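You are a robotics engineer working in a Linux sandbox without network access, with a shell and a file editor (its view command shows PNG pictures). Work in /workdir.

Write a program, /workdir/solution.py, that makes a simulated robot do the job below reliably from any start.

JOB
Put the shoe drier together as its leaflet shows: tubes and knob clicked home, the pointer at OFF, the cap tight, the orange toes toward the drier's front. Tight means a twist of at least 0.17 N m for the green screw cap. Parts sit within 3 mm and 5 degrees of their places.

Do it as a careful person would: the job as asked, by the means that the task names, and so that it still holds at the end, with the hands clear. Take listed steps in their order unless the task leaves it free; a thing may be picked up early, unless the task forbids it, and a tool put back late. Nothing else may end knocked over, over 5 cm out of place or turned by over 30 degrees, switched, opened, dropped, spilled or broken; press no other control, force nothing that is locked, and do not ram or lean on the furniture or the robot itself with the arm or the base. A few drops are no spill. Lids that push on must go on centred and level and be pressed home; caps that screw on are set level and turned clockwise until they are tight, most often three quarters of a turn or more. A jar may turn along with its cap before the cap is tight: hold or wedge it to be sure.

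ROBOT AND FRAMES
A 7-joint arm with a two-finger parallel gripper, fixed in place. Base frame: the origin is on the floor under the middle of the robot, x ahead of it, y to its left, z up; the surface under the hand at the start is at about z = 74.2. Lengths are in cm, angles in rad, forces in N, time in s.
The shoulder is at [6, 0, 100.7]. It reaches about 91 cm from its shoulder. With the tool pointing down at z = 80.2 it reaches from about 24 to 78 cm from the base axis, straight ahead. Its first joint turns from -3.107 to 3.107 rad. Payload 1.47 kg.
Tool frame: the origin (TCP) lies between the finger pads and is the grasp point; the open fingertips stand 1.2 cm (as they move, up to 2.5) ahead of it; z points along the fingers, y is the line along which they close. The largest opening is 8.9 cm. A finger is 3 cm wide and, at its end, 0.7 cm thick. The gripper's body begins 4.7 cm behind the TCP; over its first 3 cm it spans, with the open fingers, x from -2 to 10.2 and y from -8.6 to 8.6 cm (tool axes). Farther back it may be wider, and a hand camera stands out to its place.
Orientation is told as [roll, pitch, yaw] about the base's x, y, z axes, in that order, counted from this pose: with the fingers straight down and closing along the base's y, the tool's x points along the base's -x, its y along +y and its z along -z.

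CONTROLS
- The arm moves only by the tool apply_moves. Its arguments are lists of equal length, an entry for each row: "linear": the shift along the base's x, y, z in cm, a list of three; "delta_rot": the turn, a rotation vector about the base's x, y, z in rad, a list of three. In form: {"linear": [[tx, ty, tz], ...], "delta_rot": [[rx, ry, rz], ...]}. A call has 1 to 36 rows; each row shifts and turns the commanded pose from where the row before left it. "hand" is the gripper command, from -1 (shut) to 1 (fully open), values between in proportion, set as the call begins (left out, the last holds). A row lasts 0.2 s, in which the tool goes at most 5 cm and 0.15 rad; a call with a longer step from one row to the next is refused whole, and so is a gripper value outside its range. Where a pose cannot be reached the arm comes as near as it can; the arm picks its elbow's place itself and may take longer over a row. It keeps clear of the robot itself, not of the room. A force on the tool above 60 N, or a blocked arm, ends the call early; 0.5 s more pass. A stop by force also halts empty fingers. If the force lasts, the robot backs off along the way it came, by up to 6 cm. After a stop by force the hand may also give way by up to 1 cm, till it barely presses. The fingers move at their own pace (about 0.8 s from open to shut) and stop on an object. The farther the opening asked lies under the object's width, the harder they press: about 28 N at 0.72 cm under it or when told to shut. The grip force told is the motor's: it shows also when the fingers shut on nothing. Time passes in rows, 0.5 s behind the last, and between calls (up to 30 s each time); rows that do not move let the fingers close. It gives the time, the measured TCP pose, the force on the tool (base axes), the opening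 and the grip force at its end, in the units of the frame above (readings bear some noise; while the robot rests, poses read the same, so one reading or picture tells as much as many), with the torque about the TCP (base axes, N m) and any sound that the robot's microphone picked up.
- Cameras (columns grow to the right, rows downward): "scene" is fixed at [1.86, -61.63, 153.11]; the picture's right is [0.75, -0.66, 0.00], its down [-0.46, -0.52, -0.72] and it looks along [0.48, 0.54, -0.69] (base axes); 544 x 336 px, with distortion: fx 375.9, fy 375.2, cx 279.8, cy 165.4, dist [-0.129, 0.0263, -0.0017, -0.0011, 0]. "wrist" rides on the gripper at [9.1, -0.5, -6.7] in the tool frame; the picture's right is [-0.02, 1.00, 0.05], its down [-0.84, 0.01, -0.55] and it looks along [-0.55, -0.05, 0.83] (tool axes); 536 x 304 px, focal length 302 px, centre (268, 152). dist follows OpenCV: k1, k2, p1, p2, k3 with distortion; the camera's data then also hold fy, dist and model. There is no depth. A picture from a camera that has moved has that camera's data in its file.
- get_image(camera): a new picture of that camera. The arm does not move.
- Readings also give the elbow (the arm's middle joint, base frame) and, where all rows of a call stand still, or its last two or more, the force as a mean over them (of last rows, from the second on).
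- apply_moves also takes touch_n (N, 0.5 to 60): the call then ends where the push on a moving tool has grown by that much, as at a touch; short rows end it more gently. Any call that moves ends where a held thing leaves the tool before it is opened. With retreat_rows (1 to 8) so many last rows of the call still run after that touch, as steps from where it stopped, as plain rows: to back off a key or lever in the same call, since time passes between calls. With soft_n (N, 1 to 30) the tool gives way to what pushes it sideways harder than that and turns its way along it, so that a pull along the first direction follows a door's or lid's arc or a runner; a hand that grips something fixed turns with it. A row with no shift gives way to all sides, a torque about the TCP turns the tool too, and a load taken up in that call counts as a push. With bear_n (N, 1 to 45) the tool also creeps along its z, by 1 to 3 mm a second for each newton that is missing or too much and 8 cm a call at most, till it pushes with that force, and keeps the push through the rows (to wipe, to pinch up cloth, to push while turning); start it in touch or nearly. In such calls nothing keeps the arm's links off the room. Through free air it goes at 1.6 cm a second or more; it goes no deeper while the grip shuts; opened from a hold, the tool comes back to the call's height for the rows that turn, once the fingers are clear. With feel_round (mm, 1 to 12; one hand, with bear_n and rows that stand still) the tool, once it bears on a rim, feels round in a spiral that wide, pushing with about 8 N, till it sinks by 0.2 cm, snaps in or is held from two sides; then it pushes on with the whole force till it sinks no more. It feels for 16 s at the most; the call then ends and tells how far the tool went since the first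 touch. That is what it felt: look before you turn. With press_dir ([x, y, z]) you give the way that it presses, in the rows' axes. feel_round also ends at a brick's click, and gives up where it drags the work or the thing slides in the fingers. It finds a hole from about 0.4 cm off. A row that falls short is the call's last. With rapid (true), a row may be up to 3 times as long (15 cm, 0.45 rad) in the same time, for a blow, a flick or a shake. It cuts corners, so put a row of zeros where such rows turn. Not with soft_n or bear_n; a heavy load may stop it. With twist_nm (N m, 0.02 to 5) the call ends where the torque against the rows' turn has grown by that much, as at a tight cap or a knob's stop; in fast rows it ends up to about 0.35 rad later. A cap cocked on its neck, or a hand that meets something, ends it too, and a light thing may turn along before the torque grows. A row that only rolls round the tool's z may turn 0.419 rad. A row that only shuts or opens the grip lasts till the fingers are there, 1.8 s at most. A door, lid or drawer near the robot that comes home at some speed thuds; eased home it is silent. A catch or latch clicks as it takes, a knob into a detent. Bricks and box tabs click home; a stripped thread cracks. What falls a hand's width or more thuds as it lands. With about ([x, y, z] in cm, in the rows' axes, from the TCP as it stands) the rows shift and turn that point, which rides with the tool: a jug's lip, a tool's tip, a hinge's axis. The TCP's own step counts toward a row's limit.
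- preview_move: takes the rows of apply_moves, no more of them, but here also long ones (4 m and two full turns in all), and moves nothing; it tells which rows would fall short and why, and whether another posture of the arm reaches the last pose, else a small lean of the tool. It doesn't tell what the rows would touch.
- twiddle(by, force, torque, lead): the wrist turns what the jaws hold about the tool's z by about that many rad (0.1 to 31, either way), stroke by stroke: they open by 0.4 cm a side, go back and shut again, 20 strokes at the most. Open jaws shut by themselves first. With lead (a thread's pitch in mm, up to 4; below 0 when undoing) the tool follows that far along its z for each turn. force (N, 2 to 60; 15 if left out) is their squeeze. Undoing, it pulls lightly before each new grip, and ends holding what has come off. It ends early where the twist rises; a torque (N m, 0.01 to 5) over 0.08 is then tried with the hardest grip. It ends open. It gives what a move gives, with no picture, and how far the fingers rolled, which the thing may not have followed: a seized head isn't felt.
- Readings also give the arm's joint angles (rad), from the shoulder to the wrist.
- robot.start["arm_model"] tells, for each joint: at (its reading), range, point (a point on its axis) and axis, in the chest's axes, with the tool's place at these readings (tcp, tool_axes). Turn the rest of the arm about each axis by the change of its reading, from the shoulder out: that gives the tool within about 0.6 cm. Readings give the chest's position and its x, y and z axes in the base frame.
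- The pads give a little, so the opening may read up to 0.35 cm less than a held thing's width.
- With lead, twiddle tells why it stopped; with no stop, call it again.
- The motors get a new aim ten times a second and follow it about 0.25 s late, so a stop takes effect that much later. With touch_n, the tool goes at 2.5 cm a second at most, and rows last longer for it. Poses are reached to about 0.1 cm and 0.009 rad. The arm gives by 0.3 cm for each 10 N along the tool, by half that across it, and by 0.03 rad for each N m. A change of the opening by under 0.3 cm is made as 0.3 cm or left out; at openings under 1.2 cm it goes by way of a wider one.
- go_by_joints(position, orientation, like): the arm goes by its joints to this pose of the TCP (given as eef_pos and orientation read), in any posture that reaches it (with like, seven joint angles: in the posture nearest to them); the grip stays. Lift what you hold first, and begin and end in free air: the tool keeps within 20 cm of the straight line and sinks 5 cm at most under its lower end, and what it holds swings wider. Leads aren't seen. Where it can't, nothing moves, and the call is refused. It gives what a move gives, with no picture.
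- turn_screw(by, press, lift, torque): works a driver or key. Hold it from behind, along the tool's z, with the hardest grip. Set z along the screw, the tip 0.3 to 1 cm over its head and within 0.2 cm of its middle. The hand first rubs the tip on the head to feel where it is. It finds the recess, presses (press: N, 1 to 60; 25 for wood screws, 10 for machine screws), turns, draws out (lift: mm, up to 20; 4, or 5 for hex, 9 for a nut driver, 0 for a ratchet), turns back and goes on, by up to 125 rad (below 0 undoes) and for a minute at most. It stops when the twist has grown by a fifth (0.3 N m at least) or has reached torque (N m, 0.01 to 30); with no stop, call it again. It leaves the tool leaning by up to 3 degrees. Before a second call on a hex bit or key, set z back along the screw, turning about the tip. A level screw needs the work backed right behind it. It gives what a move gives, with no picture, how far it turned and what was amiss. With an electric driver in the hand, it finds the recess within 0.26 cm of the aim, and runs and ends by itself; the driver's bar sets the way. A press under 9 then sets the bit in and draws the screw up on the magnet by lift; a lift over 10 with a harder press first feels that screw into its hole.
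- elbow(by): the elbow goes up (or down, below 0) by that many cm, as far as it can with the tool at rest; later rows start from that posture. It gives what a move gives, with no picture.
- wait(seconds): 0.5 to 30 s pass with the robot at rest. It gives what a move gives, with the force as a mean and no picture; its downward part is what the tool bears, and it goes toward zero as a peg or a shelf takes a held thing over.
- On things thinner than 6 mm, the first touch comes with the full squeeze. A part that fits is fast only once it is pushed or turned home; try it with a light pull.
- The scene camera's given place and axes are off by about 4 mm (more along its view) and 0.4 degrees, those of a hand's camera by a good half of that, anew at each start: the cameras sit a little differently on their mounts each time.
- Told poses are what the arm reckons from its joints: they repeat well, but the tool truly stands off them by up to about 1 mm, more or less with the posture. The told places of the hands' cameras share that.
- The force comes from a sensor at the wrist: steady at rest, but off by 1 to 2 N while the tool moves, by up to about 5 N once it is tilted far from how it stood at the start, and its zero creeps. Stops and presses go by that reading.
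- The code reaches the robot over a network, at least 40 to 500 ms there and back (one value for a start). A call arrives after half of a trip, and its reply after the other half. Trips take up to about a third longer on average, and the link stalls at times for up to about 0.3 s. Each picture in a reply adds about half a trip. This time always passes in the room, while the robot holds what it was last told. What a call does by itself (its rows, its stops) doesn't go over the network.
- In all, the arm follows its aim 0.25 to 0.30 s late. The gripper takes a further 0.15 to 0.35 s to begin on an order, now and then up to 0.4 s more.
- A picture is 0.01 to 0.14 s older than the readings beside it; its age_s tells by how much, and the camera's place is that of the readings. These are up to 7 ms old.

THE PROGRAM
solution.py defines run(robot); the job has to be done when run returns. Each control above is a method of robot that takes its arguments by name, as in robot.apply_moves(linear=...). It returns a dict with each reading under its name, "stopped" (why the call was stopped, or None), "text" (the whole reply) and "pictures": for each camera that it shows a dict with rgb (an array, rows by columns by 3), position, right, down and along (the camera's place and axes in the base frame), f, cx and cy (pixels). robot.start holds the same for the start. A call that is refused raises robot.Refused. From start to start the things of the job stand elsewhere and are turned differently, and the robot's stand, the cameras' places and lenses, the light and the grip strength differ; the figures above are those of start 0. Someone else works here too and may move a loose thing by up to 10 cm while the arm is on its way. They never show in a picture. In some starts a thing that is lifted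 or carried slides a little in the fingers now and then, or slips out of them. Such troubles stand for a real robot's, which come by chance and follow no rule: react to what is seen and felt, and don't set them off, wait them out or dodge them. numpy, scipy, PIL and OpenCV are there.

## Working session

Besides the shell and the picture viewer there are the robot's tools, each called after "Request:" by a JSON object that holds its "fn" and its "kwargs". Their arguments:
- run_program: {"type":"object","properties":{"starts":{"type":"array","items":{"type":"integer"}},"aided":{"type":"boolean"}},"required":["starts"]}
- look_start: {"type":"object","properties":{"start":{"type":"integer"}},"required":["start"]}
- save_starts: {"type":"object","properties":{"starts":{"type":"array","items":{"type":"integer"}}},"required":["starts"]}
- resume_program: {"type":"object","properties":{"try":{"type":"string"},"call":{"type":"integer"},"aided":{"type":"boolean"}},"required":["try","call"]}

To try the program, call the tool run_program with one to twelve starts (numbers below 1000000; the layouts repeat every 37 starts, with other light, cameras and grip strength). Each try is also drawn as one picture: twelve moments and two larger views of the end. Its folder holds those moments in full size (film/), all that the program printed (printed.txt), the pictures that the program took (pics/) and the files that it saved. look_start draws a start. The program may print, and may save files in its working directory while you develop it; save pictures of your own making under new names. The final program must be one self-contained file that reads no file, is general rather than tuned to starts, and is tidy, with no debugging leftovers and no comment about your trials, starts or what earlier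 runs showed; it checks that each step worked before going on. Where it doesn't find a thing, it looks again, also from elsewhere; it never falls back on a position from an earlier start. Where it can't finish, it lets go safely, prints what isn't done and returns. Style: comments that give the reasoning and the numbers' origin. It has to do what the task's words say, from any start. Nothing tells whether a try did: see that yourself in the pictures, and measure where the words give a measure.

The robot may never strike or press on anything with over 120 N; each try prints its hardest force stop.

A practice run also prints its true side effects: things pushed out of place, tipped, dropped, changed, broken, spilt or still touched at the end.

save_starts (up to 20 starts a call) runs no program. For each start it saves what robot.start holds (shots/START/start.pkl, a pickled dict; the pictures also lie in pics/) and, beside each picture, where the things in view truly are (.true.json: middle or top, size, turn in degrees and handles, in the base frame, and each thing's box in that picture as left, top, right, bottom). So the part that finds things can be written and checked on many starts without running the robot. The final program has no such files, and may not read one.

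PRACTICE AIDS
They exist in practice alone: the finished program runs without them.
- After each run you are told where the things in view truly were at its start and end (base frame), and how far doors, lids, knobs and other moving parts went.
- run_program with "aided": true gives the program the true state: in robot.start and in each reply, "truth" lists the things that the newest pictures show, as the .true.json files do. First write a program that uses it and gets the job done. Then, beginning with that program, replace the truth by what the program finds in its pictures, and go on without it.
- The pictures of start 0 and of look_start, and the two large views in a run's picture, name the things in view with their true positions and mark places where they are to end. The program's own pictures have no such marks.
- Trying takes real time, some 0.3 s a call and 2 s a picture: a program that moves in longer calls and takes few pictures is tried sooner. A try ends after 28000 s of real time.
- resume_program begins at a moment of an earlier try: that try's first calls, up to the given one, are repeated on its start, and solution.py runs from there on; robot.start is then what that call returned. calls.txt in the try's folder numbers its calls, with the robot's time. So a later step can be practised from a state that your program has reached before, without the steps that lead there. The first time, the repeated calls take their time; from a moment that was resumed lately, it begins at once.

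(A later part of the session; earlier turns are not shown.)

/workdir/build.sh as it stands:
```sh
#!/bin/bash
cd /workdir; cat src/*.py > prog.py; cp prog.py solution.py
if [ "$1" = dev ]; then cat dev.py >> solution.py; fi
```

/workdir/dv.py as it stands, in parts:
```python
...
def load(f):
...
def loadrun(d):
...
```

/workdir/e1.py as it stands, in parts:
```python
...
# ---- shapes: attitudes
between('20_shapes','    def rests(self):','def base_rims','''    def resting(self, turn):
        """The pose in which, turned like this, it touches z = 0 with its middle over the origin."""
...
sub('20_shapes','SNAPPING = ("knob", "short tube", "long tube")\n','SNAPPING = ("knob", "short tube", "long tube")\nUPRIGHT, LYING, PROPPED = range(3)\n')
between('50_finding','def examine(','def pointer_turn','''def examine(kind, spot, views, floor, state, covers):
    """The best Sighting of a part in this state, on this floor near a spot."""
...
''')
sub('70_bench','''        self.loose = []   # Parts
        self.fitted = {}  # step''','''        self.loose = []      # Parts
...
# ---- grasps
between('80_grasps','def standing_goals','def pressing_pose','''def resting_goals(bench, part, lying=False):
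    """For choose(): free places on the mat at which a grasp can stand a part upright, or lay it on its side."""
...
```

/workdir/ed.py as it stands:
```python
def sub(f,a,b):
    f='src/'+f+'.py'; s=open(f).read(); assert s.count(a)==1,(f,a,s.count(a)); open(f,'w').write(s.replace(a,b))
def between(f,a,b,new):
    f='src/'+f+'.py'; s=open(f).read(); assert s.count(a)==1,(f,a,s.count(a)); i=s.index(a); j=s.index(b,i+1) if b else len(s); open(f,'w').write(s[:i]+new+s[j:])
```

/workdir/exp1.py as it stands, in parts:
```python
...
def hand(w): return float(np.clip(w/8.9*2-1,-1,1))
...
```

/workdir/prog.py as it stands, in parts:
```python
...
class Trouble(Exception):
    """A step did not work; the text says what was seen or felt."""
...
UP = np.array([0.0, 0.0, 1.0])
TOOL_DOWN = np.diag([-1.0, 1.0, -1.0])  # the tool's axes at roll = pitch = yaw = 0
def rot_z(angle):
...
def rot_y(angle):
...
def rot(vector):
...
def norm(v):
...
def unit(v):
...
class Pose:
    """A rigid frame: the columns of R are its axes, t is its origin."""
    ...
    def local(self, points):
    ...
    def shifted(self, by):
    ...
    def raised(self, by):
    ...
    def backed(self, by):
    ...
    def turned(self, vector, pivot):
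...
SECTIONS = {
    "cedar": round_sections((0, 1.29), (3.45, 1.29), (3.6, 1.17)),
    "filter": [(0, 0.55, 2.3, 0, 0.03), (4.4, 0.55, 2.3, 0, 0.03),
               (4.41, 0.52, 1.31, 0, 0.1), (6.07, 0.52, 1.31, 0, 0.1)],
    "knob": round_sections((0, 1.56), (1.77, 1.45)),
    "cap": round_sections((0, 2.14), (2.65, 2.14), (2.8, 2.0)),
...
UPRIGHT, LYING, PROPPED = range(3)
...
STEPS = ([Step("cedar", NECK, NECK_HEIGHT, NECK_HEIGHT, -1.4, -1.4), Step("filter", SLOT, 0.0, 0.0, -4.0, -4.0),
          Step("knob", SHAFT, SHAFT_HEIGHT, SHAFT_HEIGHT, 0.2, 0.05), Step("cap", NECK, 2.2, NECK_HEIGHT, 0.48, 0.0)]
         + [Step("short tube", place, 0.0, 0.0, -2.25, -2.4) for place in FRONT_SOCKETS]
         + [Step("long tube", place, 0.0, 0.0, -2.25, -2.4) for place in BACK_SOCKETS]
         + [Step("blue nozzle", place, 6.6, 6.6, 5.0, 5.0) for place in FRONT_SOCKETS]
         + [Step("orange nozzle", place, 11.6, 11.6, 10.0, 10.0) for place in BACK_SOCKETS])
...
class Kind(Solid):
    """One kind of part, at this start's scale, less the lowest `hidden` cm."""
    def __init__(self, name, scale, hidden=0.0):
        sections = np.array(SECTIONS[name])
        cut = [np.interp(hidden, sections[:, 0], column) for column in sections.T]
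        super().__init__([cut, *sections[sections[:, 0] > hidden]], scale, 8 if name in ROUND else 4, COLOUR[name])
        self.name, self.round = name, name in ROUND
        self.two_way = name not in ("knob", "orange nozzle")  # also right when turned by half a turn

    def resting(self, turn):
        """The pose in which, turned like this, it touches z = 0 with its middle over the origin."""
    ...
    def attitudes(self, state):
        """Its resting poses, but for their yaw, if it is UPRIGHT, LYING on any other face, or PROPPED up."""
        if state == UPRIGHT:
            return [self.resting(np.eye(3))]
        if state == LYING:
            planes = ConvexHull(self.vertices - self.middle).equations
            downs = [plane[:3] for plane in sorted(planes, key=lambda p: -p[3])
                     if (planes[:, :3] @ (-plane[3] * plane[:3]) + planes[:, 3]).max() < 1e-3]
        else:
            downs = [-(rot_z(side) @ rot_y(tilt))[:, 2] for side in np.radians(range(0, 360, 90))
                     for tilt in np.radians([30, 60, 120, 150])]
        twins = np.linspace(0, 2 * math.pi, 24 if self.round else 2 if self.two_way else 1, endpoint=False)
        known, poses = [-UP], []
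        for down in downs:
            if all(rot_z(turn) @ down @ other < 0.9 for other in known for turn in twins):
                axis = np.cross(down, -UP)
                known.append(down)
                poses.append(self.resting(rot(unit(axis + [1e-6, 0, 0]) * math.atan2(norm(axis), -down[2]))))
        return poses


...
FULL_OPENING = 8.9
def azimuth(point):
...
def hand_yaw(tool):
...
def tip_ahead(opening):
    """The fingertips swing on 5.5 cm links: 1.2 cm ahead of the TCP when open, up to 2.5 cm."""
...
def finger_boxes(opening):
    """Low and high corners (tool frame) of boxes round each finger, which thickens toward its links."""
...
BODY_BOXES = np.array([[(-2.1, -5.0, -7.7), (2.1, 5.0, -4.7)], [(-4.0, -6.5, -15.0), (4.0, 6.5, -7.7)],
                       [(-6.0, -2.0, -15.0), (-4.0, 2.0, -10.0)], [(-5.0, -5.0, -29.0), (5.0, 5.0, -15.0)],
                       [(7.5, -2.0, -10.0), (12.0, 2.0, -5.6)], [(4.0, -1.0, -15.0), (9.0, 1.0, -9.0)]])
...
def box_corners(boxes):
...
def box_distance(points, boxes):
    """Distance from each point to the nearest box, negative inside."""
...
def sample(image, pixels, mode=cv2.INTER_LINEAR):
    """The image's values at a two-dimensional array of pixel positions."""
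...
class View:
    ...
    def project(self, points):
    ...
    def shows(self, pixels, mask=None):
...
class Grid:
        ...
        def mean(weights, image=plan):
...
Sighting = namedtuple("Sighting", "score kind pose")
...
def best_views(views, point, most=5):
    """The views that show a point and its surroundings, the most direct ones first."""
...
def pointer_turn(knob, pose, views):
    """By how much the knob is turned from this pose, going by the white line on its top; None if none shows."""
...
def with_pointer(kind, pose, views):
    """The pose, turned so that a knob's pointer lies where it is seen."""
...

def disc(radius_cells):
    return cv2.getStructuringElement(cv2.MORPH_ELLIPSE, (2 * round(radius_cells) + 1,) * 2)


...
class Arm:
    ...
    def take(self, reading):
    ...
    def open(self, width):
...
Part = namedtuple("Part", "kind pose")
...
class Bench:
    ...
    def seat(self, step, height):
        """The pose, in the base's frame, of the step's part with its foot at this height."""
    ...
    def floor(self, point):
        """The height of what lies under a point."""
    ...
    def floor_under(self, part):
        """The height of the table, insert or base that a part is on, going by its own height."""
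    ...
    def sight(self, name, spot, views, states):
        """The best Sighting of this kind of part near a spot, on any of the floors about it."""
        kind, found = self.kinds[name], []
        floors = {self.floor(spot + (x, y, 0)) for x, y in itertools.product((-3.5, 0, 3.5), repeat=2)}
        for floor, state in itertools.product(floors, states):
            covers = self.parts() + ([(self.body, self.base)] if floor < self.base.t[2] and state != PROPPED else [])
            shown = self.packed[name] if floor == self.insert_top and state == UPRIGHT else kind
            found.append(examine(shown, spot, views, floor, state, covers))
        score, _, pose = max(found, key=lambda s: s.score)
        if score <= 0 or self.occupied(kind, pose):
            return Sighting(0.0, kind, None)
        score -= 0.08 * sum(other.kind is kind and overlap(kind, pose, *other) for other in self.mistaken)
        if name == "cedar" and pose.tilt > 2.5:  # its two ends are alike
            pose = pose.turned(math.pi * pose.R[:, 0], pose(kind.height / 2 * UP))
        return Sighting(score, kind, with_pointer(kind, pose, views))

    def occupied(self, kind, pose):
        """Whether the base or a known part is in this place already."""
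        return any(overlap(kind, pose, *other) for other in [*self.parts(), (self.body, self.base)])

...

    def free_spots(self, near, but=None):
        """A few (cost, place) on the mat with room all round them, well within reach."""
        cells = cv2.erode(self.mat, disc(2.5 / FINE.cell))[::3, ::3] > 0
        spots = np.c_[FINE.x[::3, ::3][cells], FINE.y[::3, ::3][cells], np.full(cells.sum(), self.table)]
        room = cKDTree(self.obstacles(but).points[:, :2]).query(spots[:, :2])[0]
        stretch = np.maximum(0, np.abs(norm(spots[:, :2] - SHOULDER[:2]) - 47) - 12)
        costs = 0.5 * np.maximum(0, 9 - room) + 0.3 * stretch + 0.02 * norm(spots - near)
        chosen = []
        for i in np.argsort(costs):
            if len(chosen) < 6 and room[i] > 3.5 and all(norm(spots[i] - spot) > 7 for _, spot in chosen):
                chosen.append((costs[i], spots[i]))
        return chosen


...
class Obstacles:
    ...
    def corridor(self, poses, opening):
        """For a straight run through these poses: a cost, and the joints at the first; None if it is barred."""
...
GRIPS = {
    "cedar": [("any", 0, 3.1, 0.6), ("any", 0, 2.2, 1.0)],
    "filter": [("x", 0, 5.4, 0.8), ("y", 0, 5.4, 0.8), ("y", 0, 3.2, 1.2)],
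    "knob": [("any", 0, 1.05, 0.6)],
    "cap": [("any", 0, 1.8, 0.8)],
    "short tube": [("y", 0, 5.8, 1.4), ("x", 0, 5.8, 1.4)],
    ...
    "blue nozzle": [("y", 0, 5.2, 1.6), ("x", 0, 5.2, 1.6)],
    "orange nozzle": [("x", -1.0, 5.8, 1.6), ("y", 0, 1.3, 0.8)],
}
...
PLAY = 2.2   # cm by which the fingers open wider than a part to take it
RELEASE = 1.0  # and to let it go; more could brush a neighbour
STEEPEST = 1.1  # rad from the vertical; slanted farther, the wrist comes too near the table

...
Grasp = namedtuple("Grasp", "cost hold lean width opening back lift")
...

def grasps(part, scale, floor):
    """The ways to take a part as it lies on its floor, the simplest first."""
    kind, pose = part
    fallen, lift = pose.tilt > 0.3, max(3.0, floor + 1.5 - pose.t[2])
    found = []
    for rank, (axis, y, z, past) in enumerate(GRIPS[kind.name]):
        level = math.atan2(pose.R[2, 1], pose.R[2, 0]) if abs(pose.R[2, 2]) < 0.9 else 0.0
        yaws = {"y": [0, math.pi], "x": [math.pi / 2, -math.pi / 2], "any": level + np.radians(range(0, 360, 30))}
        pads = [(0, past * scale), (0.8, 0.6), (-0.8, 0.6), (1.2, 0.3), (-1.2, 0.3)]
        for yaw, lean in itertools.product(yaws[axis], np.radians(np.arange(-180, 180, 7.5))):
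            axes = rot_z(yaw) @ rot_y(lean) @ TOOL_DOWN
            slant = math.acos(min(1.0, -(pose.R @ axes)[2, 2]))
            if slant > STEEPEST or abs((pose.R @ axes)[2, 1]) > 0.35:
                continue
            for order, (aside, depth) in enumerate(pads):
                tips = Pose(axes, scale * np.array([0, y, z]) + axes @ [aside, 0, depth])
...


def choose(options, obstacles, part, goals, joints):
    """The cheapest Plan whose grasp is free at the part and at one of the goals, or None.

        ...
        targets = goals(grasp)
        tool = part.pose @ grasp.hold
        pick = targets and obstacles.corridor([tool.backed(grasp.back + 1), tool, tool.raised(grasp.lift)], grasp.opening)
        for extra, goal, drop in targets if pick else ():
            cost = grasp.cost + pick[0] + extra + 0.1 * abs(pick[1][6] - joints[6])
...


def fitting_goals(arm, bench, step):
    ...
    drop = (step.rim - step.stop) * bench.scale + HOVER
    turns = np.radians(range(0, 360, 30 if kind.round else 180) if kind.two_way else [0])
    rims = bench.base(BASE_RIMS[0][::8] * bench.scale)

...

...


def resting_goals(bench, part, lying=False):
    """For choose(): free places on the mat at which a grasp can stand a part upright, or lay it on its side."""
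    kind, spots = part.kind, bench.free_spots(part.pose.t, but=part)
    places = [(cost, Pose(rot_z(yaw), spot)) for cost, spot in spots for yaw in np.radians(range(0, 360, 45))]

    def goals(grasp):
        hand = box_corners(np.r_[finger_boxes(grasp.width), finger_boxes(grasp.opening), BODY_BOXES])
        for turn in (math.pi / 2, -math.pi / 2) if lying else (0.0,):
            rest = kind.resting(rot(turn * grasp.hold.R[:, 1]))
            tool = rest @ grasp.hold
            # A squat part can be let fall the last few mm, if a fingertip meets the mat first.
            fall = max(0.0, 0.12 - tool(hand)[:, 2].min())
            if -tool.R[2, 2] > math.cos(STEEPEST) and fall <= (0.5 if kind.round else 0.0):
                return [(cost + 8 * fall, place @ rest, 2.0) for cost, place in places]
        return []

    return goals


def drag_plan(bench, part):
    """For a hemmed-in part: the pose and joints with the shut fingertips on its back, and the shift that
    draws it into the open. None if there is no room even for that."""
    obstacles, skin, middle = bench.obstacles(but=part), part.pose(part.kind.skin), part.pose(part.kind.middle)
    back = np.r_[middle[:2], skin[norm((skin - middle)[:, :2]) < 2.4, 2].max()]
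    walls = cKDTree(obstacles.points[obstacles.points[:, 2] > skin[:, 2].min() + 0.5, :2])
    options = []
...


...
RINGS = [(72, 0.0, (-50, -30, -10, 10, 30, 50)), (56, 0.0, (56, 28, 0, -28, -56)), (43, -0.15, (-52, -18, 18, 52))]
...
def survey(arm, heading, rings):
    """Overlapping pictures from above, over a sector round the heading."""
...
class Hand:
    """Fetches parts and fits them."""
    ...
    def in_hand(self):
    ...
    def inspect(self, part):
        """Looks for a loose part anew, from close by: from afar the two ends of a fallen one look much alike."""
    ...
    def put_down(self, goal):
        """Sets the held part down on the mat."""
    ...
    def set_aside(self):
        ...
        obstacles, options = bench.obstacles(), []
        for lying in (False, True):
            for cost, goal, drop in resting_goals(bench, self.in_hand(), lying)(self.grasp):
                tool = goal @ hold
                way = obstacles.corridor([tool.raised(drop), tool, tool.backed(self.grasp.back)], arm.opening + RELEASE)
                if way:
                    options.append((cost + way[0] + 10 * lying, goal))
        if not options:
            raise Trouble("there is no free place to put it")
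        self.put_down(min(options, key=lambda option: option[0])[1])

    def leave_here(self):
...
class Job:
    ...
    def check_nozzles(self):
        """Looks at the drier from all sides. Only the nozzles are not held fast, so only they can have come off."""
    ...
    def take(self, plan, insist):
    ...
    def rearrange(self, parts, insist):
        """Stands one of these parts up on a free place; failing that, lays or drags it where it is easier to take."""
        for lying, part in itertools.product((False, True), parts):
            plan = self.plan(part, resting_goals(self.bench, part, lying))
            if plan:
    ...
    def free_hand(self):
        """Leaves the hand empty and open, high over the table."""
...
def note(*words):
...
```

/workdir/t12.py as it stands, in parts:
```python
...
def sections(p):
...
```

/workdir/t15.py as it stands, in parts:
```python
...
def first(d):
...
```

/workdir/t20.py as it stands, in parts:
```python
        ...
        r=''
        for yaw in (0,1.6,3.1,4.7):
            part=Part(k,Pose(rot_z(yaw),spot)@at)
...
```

View /workdir/v/a.png

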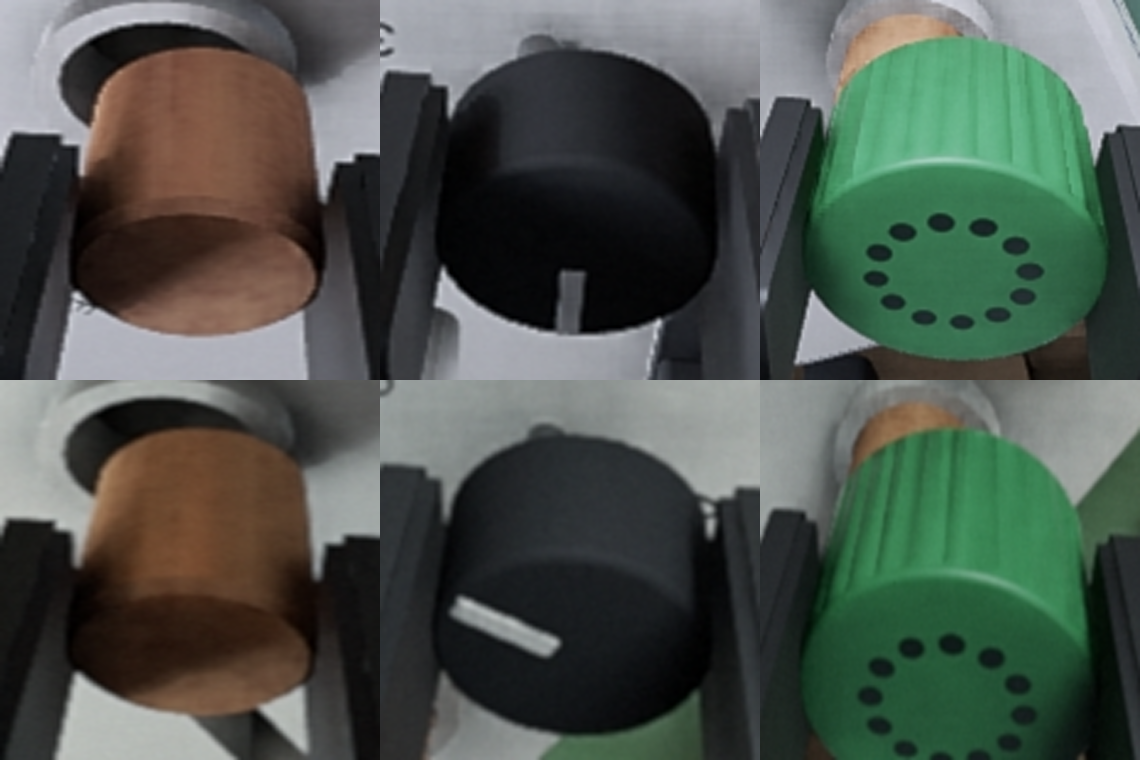

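```bash
cd /workdir && cat > e3.py <<'EOF'
from ed import *
sub('80_grasps','"knob": [("any", 0, 1.05, 0.6)],','"knob": [("any", 0, 1.05, 0.6), ("any", 0, 1.45, 0.4), ("any", 0, 0.3, 0.4)],')
sub('80_grasps','"cap": [("any", 0, 1.8, 0.8)],','"cap": [("any", 0, 1.8, 0.8), ("any", 0, 0.9, 0.8)],')
sub('80_grasps','STEEPEST = 1.1  # rad from the vertical; slanted farther, the wrist comes too near the table','STEEPEST = 1.35  # rad from the vertical; slanted farther, the wrist comes too near the table')
between('80_grasps','def grasps(','def choose(','''def lowest(tool, *openings):
    """The height of the hand's lowest point, less a margin that is small for the fingers."""
    fingers = np.concatenate([finger_boxes(opening) for opening in openings])
    return min(tool(box_corners(fingers))[:, 2].min() - 0.12, tool(box_corners(BODY_BOXES))[:, 2].min() - 0.4)


def grasps(part, scale, floor):
    """The ways to take a part as it lies on its floor."""
    kind, pose = part
    fallen, lift = pose.tilt > 0.3, max(3.0, floor + 1.5 - pose.t[2])
    level = math.atan2(pose.R[2, 1], pose.R[2, 0]) if abs(pose.R[2, 2]) < 0.95 else 0.0
    yaws = {"y": [0, math.pi], "x": [math.pi / 2, -math.pi / 2], "any": level + np.radians(range(0, 360, 30))}
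    found = []
    for rank, (axis, y, z, past) in enumerate(GRIPS[kind.name]):
        # A slanted finger's low corner clears the floor only if the part lies near that corner.
        pads = [(0.0, past * scale), *itertools.product((0.6, -0.6, 1.1, -1.1), (0.7, 0.3) if fallen else (0.5,))]
        for yaw, lean in itertools.product(yaws[axis], np.radians(np.arange(-180, 180, 5 if fallen else 7.5))):
            axes = rot_z(yaw) @ rot_y(lean) @ TOOL_DOWN
            slant = math.acos(np.clip(-(pose.R @ axes)[2, 2], -1, 1))
            if slant > (STEEPEST if fallen else 1.1) or abs((pose.R @ axes)[2, 1]) > 0.35:
                continue
            for aside, depth in pads + [(0.0, 0.3)] * fallen:
                tips = Pose(axes, scale * np.array([0, y, z]) + axes @ [aside, 0, depth])
                skin = tips.local(kind.skin)
                between = skin[(np.abs(skin[:, 0]) < 1.5) & (skin[:, 2] < 0.05)]
                if len(between) < 4 or pose(tips.t)[2] - 1.5 * math.sin(slant) < floor:
                    continue
                width = 2 * np.abs(between[between[:, 2] > -3.8, 1]).max(initial=0.5)
                opening = min(FULL_OPENING, 2 * np.abs(between[:, 1]).max() + PLAY)
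                hold = tips.backed(tip_ahead(width))
                if (lowest(pose @ hold, width, opening) > floor
                        and box_distance(hold.local(kind.skin), BODY_BOXES).min() > 0.3):
                    cost = 2 * rank + 2.5 * abs(aside) + 1.5 * (depth < 0.35) + (slant if fallen else 4 * slant)
                    found.append(Grasp(cost, hold, lean, width, opening, 1.2 - between[:, 2].min(), lift))
    return found


''')
between('80_grasps','def resting_goals','def drag_plan','''def resting_goals(bench, part, lying=False):
    """For choose(): free places on the mat at which a grasp can stand a part upright, or lay it on its side.

    It is laid across the arm's direction, since the hand can slant farthest to the sides.
    """
    kind, spots = part.kind, bench.free_spots(part.pose.t, but=part)
    yaws = np.radians([90, -90, 110, -110, 70, -70] if lying else [90, -90, 135, -135, 180, 45, -45, 0])

    def goals(grasp):
        for turn in (math.pi / 2, -math.pi / 2) if lying else (0.0,):
            rest = kind.resting(rot(turn * grasp.hold.R[:, 1]))
            rest = Pose(rot_z(-hand_yaw(rest @ grasp.hold)), np.zeros(3)) @ rest
            tool = rest @ grasp.hold
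            # A squat part can be let fall the last few mm, if a fingertip meets the mat first.
            fall = max(0.0, -lowest(tool, grasp.width, grasp.opening))
            if -tool.R[2, 2] > math.cos(STEEPEST) and fall <= (0.35 if kind.round else 0.0):
                return [(cost + 8 * fall, Pose(rot_z(azimuth(spot) + yaw), spot) @ rest, 2.0)
                        for cost, spot in spots for yaw in yaws]
        return []

    return goals


''')
EOF
python3 e3.py && ./build.sh && sed -i 's/for yaw in (0,1.6,3.1,4.7):/for yaw in azimuth(spot)-math.atan2(at.R[1,2],at.R[0,2])+np.radians([0,90,180,270]):/' t20.py && time python3 t20.py
```

```text
[ 61.5  -14.5   73.09]
0.92 cedar 4 [-1.   0.1 -0. ] lS2ll | [-0. -0.  1.] llll
0.92 filter 8 [-1. -0. -0.] llll | [-0. -1. -0.] lS1S6l | [-0. -0.  1.] -l-l
0.92 knob 4 [-0. -0.  1.] llll | [1.  0.1 0.1] lS6ll
0.92 cap 4 [-0. -0.  1.] llll | [ 1.   0.1 -0. ] lS2ll
0.92 short tube 8 [-0.  1. -0.] lS5S10l | [ 1. -0. -0.] lS3S6l | [-0. -0.  1.] llll
0.92 long tube 8 [-0. -1. -0.] S7S5S4S5 | [-1. -0. -0.] S4S3S2S3 | [-0. -0.  1.] llll
0.92 blue nozzle 8 [0.  1.  0.2] lS8ll | [ 1. -0. -0.] S9S2S5l | [-0. -0.  1.] llll
0.92 orange nozzle 16 [0.  0.8 0.6] llll | [-0.  -1.  -0.3] S3S1S2S3 | [ 1.  -0.  -0.1] S11S7lS9 | [-1.  -0.  -0.1] S8S6ll | [ 0.7 -0.7 -0.2] ---- | [-0.7 -0.7 -0.2] ----
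1.08 cedar 4 [ 1.   0.1 -0. ] lS1ll | [-0. -0.  1.] llll
1.08 filter 8 [-1. -0. -0.] lS8ll | [-0. -1. -0.] lS1S5l | [-0. -0.  1.] llll
1.08 knob 4 [-0. -0.  1.] llll | [0.5 0.8 0.1] lS4ll
1.08 cap 4 [-0. -0.  1.] llll | [-1.   0.1 -0. ] lS2ll
1.08 short tube 8 [-0. -1. -0.] lS5S7l | [-1. -0. -0.] lS3S4l | [-0. -0.  1.] llll
1.08 long tube 8 [-0. -1. -0.] S6S5S5S5 | [-1. -0. -0.] S4S3S3S3 | [-0. -0.  1.] llll
1.08 blue nozzle 8 [0.  1.  0.2] lS7ll | [-1. -0. -0.] lS1S4l | [-0. -0.  1.] llll
1.08 orange nozzle 16 [0.  0.8 0.6] llll | [-0.  -1.  -0.3] S3S2S2S2 | [ 1.  -0.  -0.1] S8S7lS6 | [-1.  -0.  -0.1] S6S5lS8 | [ 0.7 -0.7 -0.2] ---- | [-0.7 -0.7 -0.2] ----
real	2m0.836s
user	1m59.978s
sys	0m0.943s
```

```bash
cd /workdir && cat > e4.py <<'EOF'
from ed import *
sub('20_shapes','''        twins = np.linspace(0, 2 * math.pi, 24 if self.round else 2 if self.two_way else 1, endpoint=False)
        known, poses = [-UP], []
        for down in downs:
            if all(rot_z(turn) @ down @ other < 0.9 for other in known for turn in twins):
''','''        known, poses = [-UP], []
        for down in downs:
            down = np.array([norm(down[:2]), 0, down[2]]) if self.round else down
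            if all(rot_z(turn) @ down @ other < 0.9 for other in known for turn in self.twins):
''')
sub('20_shapes','''# also right when turned by half a turn
''','''# also right when turned by half a turn
        self.twins = np.radians(range(0, 360, 30 if self.round else 180 if self.two_way else 360))  # same shape
''')
sub('80_grasps','turns = np.radians(range(0, 360, 30 if kind.round else 180) if kind.two_way else [0])','turns = kind.twins if kind.two_way else [0]')
sub('80_grasps','[("x", -1.0, 5.8, 1.6), ("y", 0, 1.3, 0.8)]','[("x", -1.0, 5.8, 1.6), ("y", 0, 1.3, 0.8), ("x", -2.3, 7.3, 1.0)]')
sub('80_grasps','(0.7, 0.3) if fallen else (0.5,))]','(0.7, 0.3) if fallen else (0.5,))]\n        pads += [(0.0, 0.3), (1.1, 0.0), (-1.1, 0.0)] if fallen else []')
sub('80_grasps','pads + [(0.0, 0.3)] * fallen:','pads:')
sub('80_grasps','1.5 * (depth < 0.35)','8 * max(0.0, 0.5 - depth)')
sub('80_grasps','''        tool = part.pose @ grasp.hold
        pick = targets and obstacles.corridor([tool.backed(grasp.back + 1), tool, tool.raised(grasp.lift)], grasp.opening)
''','''        pick = targets and way_to_take(obstacles, part.pose, grasp)
''')
sub('80_grasps','def choose(','''def way_to_take(obstacles, pose, grasp):
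    tool = pose @ grasp.hold
    return obstacles.corridor([tool.backed(grasp.back + 1), tool, tool.raised(grasp.lift)], grasp.opening)


def choose(''')
between('80_grasps','def resting_goals','def drag_plan','''def shortfall(kind, rest, grasp):
    """How far over this resting pose the grasp has to let the part go, as a fingertip meets the mat first.
    A squat part may fall a few mm; None if it is more."""
    tool = rest @ grasp.hold
    if -tool.R[2, 2] < math.cos(STEEPEST) or abs(tool.R[2, 1]) > 0.35:
        return None
    fall = max(0.0, -lowest(tool, grasp.width, grasp.opening))
    return fall if fall <= (0.35 if kind.round else 0.0) else None


def resting_goals(bench, part, state):
    """For choose(): free places on the mat at which a grasp can put a part UPRIGHT, or else LYING in such a
    way that a second grasp can stand it up."""
    kind, obstacles = part.kind, bench.obstacles(but=part)
    free = [(cost, Pose(rot_z(azimuth(spot) + yaw), spot)) for cost, spot in bench.free_spots(part.pose.t, obstacles)
            for yaw in np.radians(range(0, 360, 45))]
    upright = kind.resting(np.eye(3))
    rests = [(upright, free)] if state == UPRIGHT else []
    for rest in kind.attitudes(LYING) if state == LYING else ():
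        onward = {}  # the best second grasp for each way that the hand can be turned
        for grasp in sorted(grasps(Part(kind, rest), bench.scale, 0.0), key=lambda g: g.cost):
            if len(onward) < 8 and shortfall(kind, upright, grasp) is not None:
                onward.setdefault(grasp.hold.R.tobytes(), grasp)
        usable = [(cost, place, next((g for g in onward.values() if way_to_take(obstacles, place @ rest, g)), None))
                  for cost, place in free]
        places = [(cost + grasp.cost, place) for cost, place, grasp in usable if grasp]
        rests += [(kind.resting(rest.R @ rot_z(turn)), places) for turn in kind.twins]

    def goals(grasp):
        falls = [shortfall(kind, rest, grasp) for rest, _ in rests]
        return [(cost + 8 * fall, place @ rest, 2.0) for (rest, places), fall in zip(rests, falls) if fall is not None
                for cost, place in places]

    return goals


''')
sub('70_bench','def free_spots(self, near, but=None):','def free_spots(self, near, obstacles):')
sub('70_bench','cKDTree(self.obstacles(but).points','cKDTree(obstacles.points')
sub('88_hand','''        for lying in (False, True):
            for cost, goal, drop in resting_goals(bench, self.in_hand(), lying)(self.grasp):
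''','''        for state in (UPRIGHT, LYING):
            for cost, goal, drop in resting_goals(bench, self.in_hand(), state)(self.grasp):
''')
sub('88_hand','''                    options.append((cost + way[0] + 10 * lying, goal))
        if not options:
            raise Trouble("there is no free place to put it")
        self.put_down(min(options, key=lambda option: option[0])[1])
''','''                    options.append((cost + way[0], goal))
            if options:
                return self.put_down(min(options, key=lambda option: option[0])[1])
        raise Trouble("there is no free place to put it")
''')
sub('90_job','''        for lying, part in itertools.product((False, True), parts):
            plan = self.plan(part, resting_goals(self.bench, part, lying))''','''        for state, part in itertools.product((UPRIGHT, LYING), parts):
            plan = self.plan(part, resting_goals(self.bench, part, state))''')
EOF
python3 e4.py && ./build.sh && cat > t20.py <<'EOF'
# Monte-Carlo: planning coverage for fallen parts between their pick place and their seat
from dv import *
from multiprocessing import Pool
def one(arg):
    f,seed=arg; rng=np.random.default_rng(seed)
    b,a,T=pickle.load(open(f,'rb')); b.unsure=set(); b.mistaken=[]; t0=time.process_time()
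    b.kinds={n:Kind(n,b.scale) for n in SECTIONS}; b.loose=[Part(b.kinds[k.name],p) for k,p in b.loose]
    def plan(part,goals): return choose(sorted(grasps(part,b.scale,b.floor_under(part)),key=lambda g:g.cost),b.obstacles(but=part),part,goals,a.joints)
    n=seed%12
    for s in STEPS[:n+1]:
        part=[p for p in b.loose if p.kind.name==s.name][0]; b.loose.remove(part)
        if s is not STEPS[n]: b.fitted[s]=s.home
    k=part.kind; A=[x for x in k.attitudes(LYING) if (k.round and k.name!='cedar' or abs(x.R[2,2])<.9) and (k.round or min(abs(x.R[2,:2]))<.3)]
    tree=cKDTree(b.obstacles().points); seat=b.base(b.seat(s,0).t)
    while True:
        p=part.pose.t+rng.uniform(.2,1)*(seat-part.pose.t)+rng.normal(0,5,3); p[2]=b.floor(p); at=A[rng.integers(len(A))]
        pose=Pose(rot_z(rng.uniform(0,7)),p)@at; sk=pose(k.skin); hi=sk[sk[:,2]>p[2]+.7]
        if tree.query(hi)[0].min()>.5 and all(b.floor(q)<=p[2] for q in sk[::5]): break
    part=Part(k,pose); b.loose.append(part); r=''
    for _ in range(5):
        q=plan(part,resting_goals(b,part,UPRIGHT))
        if q: r+='S%.0f'%q.cost; break
        q=plan(part,resting_goals(b,part,LYING))
        if q: r+='l'; new=q.goal
        else:
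            q=drag_plan(b,part)
            if not q: r+='NONE'; break
            r+='d'; new=part.pose.shifted(q[2])
        b.loose.remove(part); part=Part(k,new); b.loose.append(part)
    return '%d:%s %s%s@%.0f %s %.0fs'%(seed,f.split('start')[1][:-4],k.name[:3],(-at.R[2]).round(1).tolist() if 'S' not in r else '',p[2]-b.table,r,time.process_time()-t0)
F=list({f.split('start')[1]:f for f in sorted(glob.glob('v/b_*.pkl'))}.values())
if __name__=='__main__':
  with Pool(2) as p: print(' | '.join(p.map(one,[(F[(i*7+i//12)%len(F)],i) for i in eval(sys.argv[1])],1)))
EOF
time python3 t20.py 'range(72)'
```

```text
0:13 ced@6 S7 2s | 1:1 fil@6 S10 0s | 2:8 kno@2 lS7 8s | 3:34 cap@2 lS2 6s | 4:6 sho@0 lS2 3s | 5:21 sho@2 S5 0s | 6:4 lon@2 S5 0s | 7:19 lon@0 lS4 2s | 8:10 blu@0 lS1 4s | 9:9 blu@2 S3 0s | 10:0 ora@0 S7 0s | 11:7 ora@0 lS11 4s | 12:34 ced@0 S3 0s | 13:6 fil@0 lS9 2s | 14:21 kno@0 lS9 8s | 15:4 cap@2 S5 1s | 16:19 sho@0 S6 1s | 17:10 sho@2 lS4 3s | 18:9 lon@2 lS2 3s | 19:0 lon@2 S5 0s | 20:7 blu@0 lS8 3s | 21:24 blu@0 dS6 5s | 22:5 ora@2 lS14 3s | 23:2 ora@0 dS7 4s | 24:4 ced@0 S3 0s | 25:19 fil@0 S1 0s | 26:10 kno@2 S6 1s | 27:9 cap@2 S2 0s | 28:0 sho@0 S7 0s | 29:7 sho@2 S4 1s | 30:24 lon@2 S5 0s | 31:5 lon@6 S6 0s | 32:2 blu@0 S3 0s | 33:3 blu@2 S5 0s | 34:13 ora[0.0, 0.8, 0.6]@0 dddNONE 17s | 35:1 ora@2 lS9 4s | 36:9 ced@2 S3 1s | 37:0 fil@6 lS11 2s | 38:7 kno@2 lS12 6s | 39:24 cap@6 S1 0s | 40:5 sho@2 S6 0s | 41:2 sho@6 S7 0s | 42:3 lon@2 lS5 4s | 43:13 lon@2 S6 1s | 44:1 blu@0 S7 0s | 45:8 blu@0 S6 0s | 46:34 ora@0 S10 0s | 47:6 ora@0 dS9 5s | 48:24 ced@6 S5 1s | 49:5 fil@0 S2 0s | 50:2 kno@6 S7 0s | 51:3 cap@6 S2 1s | 52:13 sho@6 S8 1s | 53:1 sho@2 S4 0s | 54:8 lon@2 S4 0s | 55:34 lon@2 S4 1s | 56:6 blu@0 ddlS7 6s | 57:21 blu@0 dlS11 7s | 58:4 ora@2 S6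 0s | 59:19 ora@0 S2 1s | 60:3 ced@2 S5 0s | 61:13 fil@6 S9 0s | 62:1 kno@2 lS6 4s | 63:8 cap@6 S2 1s | 64:34 sho@2 S5 0s | 65:6 sho@2 S6 0s | 66:21 lon@2 S8 1s | 67:4 lon@2 S3 0s | 68:19 blu@0 S5 1s | 69:10 blu@0 S10 0s | 70:9 ora@0 lS4 4s | 71:0 ora@0 dlS11 9s
real	1m17.657s
user	2m28.:00s
sys	0m0.406s
```

```bash
cd /workdir && ./build.sh && python3 -c "import prog" && grep -n "^def \|^class " src/80_grasps.py
cat > t22.py <<'EOF'
from dv import *
def ring(kind,pose,v,r=1.05):
    a=np.linspace(0,2*math.pi,96,endpoint=False); k=kind.height/2.8
    pts=pose(np.c_[r*k*np.cos(a),r*k*np.sin(a),np.full(96,kind.height)]); px=v.project(pts)
    if not v.shows(px).all(): return None
    g=sample(v.rgb[...,1].copy(),px[None],cv2.INTER_CUBIC)[0]
    return abs((g*np.exp(12j*a)).mean())/g.mean()
for run in ('011_start8','011_start9','011_start3'):
  R=loadrun(run); cap=[p for r in R for p in r.parts if p.kind.name=='cap'][0]
  last=[r.i for r in R if r.held and r.held.kind.name=='cap'][0]; out=[]
  for r in R[2:last]:
    x=[ring(*cap,r.v,q) for q in (.85,1.0,1.15,1.3)]
    if None not in x: out.append('%.0f:%s'%(norm(r.v.camera.t-cap.pose.t),np.round(x,2)))
  print(run,' '.join(out[:4]+out[-2:]))
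EOF
python3 t22.py
```

```text
31:def fingertips(hold, width):
35:def lowest(tool, *openings):
41:def grasps(part, scale, floor):
73:def way_to_take(obstacles, pose, grasp):
78:def choose(options, obstacles, part, goals, joints):
102:def fitting_goals(arm, bench, step):
124:def shortfall(kind, rest, grasp):
134:def resting_goals(bench, part, state):
160:def drag_plan(bench, part):
186:def pressing_pose(top, obstacles, tool):
011_start8 46:[0.03 0.15 0.16 0.04] 58:[0.03 0.13 0.14 0.04] 46:[0.03 0.16 0.18 0.03] 50:[0.03 0.15 0.17 0.04] 47:[0.03 0.19 0.2  0.03] 17:[0.01 0.3  0.31 0.01]
011_start9 51:[0.01 0.04 0.05 0.02] 51:[0.02 0.07 0.08 0.03] 47:[0.02 0.07 0.08 0.03] 49:[0.02 0.05 0.06 0.03] 51:[0.02 0.06 0.07 0.03] 16:[0.05 0.18 0.17 0.04]
011_start3 51:[0.02 0.08 0.1  0.04] 59:[0.02 0.06 0.07 0.03] 49:[0.02 0.08 0.09 0.04] 49:[0.02 0.08 0.09 0.03] 37:[0.02 0.09 0.1  0.03] 17:[0.01 0.32 0.31 0.  ]
```

```bash
cd /workdir && cat > e5.py <<'EOF'
from ed import *
sub('50_finding','def disc(','''def top_marks(kind, pose, views):
    """+1 if this end shows the knob's line or the cap's ring of twelve dots, -1 if not, 0 if no view faces it."""
    top = pose(kind.height * UP)
    views = [v for v in best_views(views, top) if unit(v.camera.t - top) @ pose.R[:, 2] > 0.3]
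    if not views:
        return 0
    if kind.name == "knob":
        return -1 if pointer_turn(kind, pose, views) is None else 1
    angles = np.radians(np.arange(0, 360, 4))
    ring = top + 0.505 * kind.sections[0, 1] * np.c_[np.cos(angles), np.sin(angles)] @ pose.R[:, :2].T
    lights = [sample(view.grey, view.project(ring)[None], cv2.INTER_CUBIC)[0] for view in views]
    return 1 if max(abs(light @ np.exp(12j * angles)) / light.sum() for light in lights) > 0.04 else -1


def right_way_round(kind, pose, views):
    """A round part's outline is the same from both ends, so its top is told by its marks."""
    if kind.round:
        ends = [pose, pose.turned(math.pi * pose.R[:, 0], pose(kind.height / 2 * UP))]
        pose = max(ends, key=lambda end: end.tilt < 2.5 if kind.name == "cedar" else top_marks(kind, end, views))
    return with_pointer(kind, pose, views)


def disc(''')
between('70_bench','        if name == "cedar" and pose.tilt > 2.5:','    def occupied','''        return Sighting(score, kind, right_way_round(kind, pose, views))

''')
EOF
python3 e5.py && cat > dev_lay.py <<'EOF'

# ======== practice set-up: gently lay some parts on their sides / heads before the job begins ========
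_stock = Job.take_stock
def _setup(self, views):
    _stock(self, views)
    if _ST.get('laid'): return
    _ST['laid'] = 1; b = self.bench
    rng = np.random.default_rng(int(abs(self.arm.robot.start['eef_pos'][1] * 100)))
    names = [['cedar', 'knob', 'short tube', 'orange nozzle'], ['filter', 'cap', 'long tube', 'blue nozzle']]
    for name in [names[rng.integers(2)][i] for i in range(4)]:
        k = b.kinds[name]; A = [x for x in k.attitudes(LYING) if abs(x.R[2, 2]) < .9 and min(abs(x.R[2, :2])) < .3]
        if name == 'orange nozzle': A[0] = k.resting(rot([-1.65, 0, 0]))
        seq = [A[0] if rng.random() < .7 else A[rng.integers(len(A))]] + ([k.resting(rot_y(math.pi))] if name in ('knob', 'cap') and rng.random() < .6 else [])
        part = [p for p in b.loose if p.kind is k][0]
        try:
            for at in seq:
                if part in b.unsure: self.hand.inspect(part); part = b.loose[-1]
                ob = b.obstacles(but=part)
                free = [(c + rng.random() * 2, Pose(rot_z(azimuth(s) + y), s)) for c, s in b.free_spots(part.pose.t, ob) for y in np.radians(range(0, 360, 45))]
                rests = [k.resting(at.R @ rot_z(t)) for t in k.twins][:1 if at.tilt > 3 else 99]
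                plan = self.plan(part, lambda g: [(c, pl @ r, 2.0) for r in rests if shortfall(k, r, g) is not None for c, pl in free])
                note('SETUP', name, -at.R[2], plan and plan.goal.t)
                if not plan: break
                self.take(plan, True); self.hand.put_down(plan.goal); part = b.loose[-1]
        except Trouble as e:
            note('SETUPFAIL', e); self.free_hand()
        self.upset.add(name)
    self.free_hand(); note('SETUPDONE')
    _stock(self, survey(self.arm, azimuth(b.base.t), RINGS) + self.check_nozzles())
Job.take_stock = _setup
EOF
./build.sh dev && python3 -c "import solution" && grep -n "TROUBLE" -B3 runs/011_start4/trace.txt | sed -n 1,40p | cut -c1-150 | grep -E "TROUBLE|left" | head
```

```text
54:# TROUBLE there is no way to take it
104:# TROUBLE there is no way to take it
583:# TROUBLE the part slipped out of the fingers
677:# TROUBLE there is no way to take it
734:# TROUBLE there is no way to take it
791:# TROUBLE there is no way to take it
848:# TROUBLE there is no way to take it
905:# TROUBLE there is no way to take it
```

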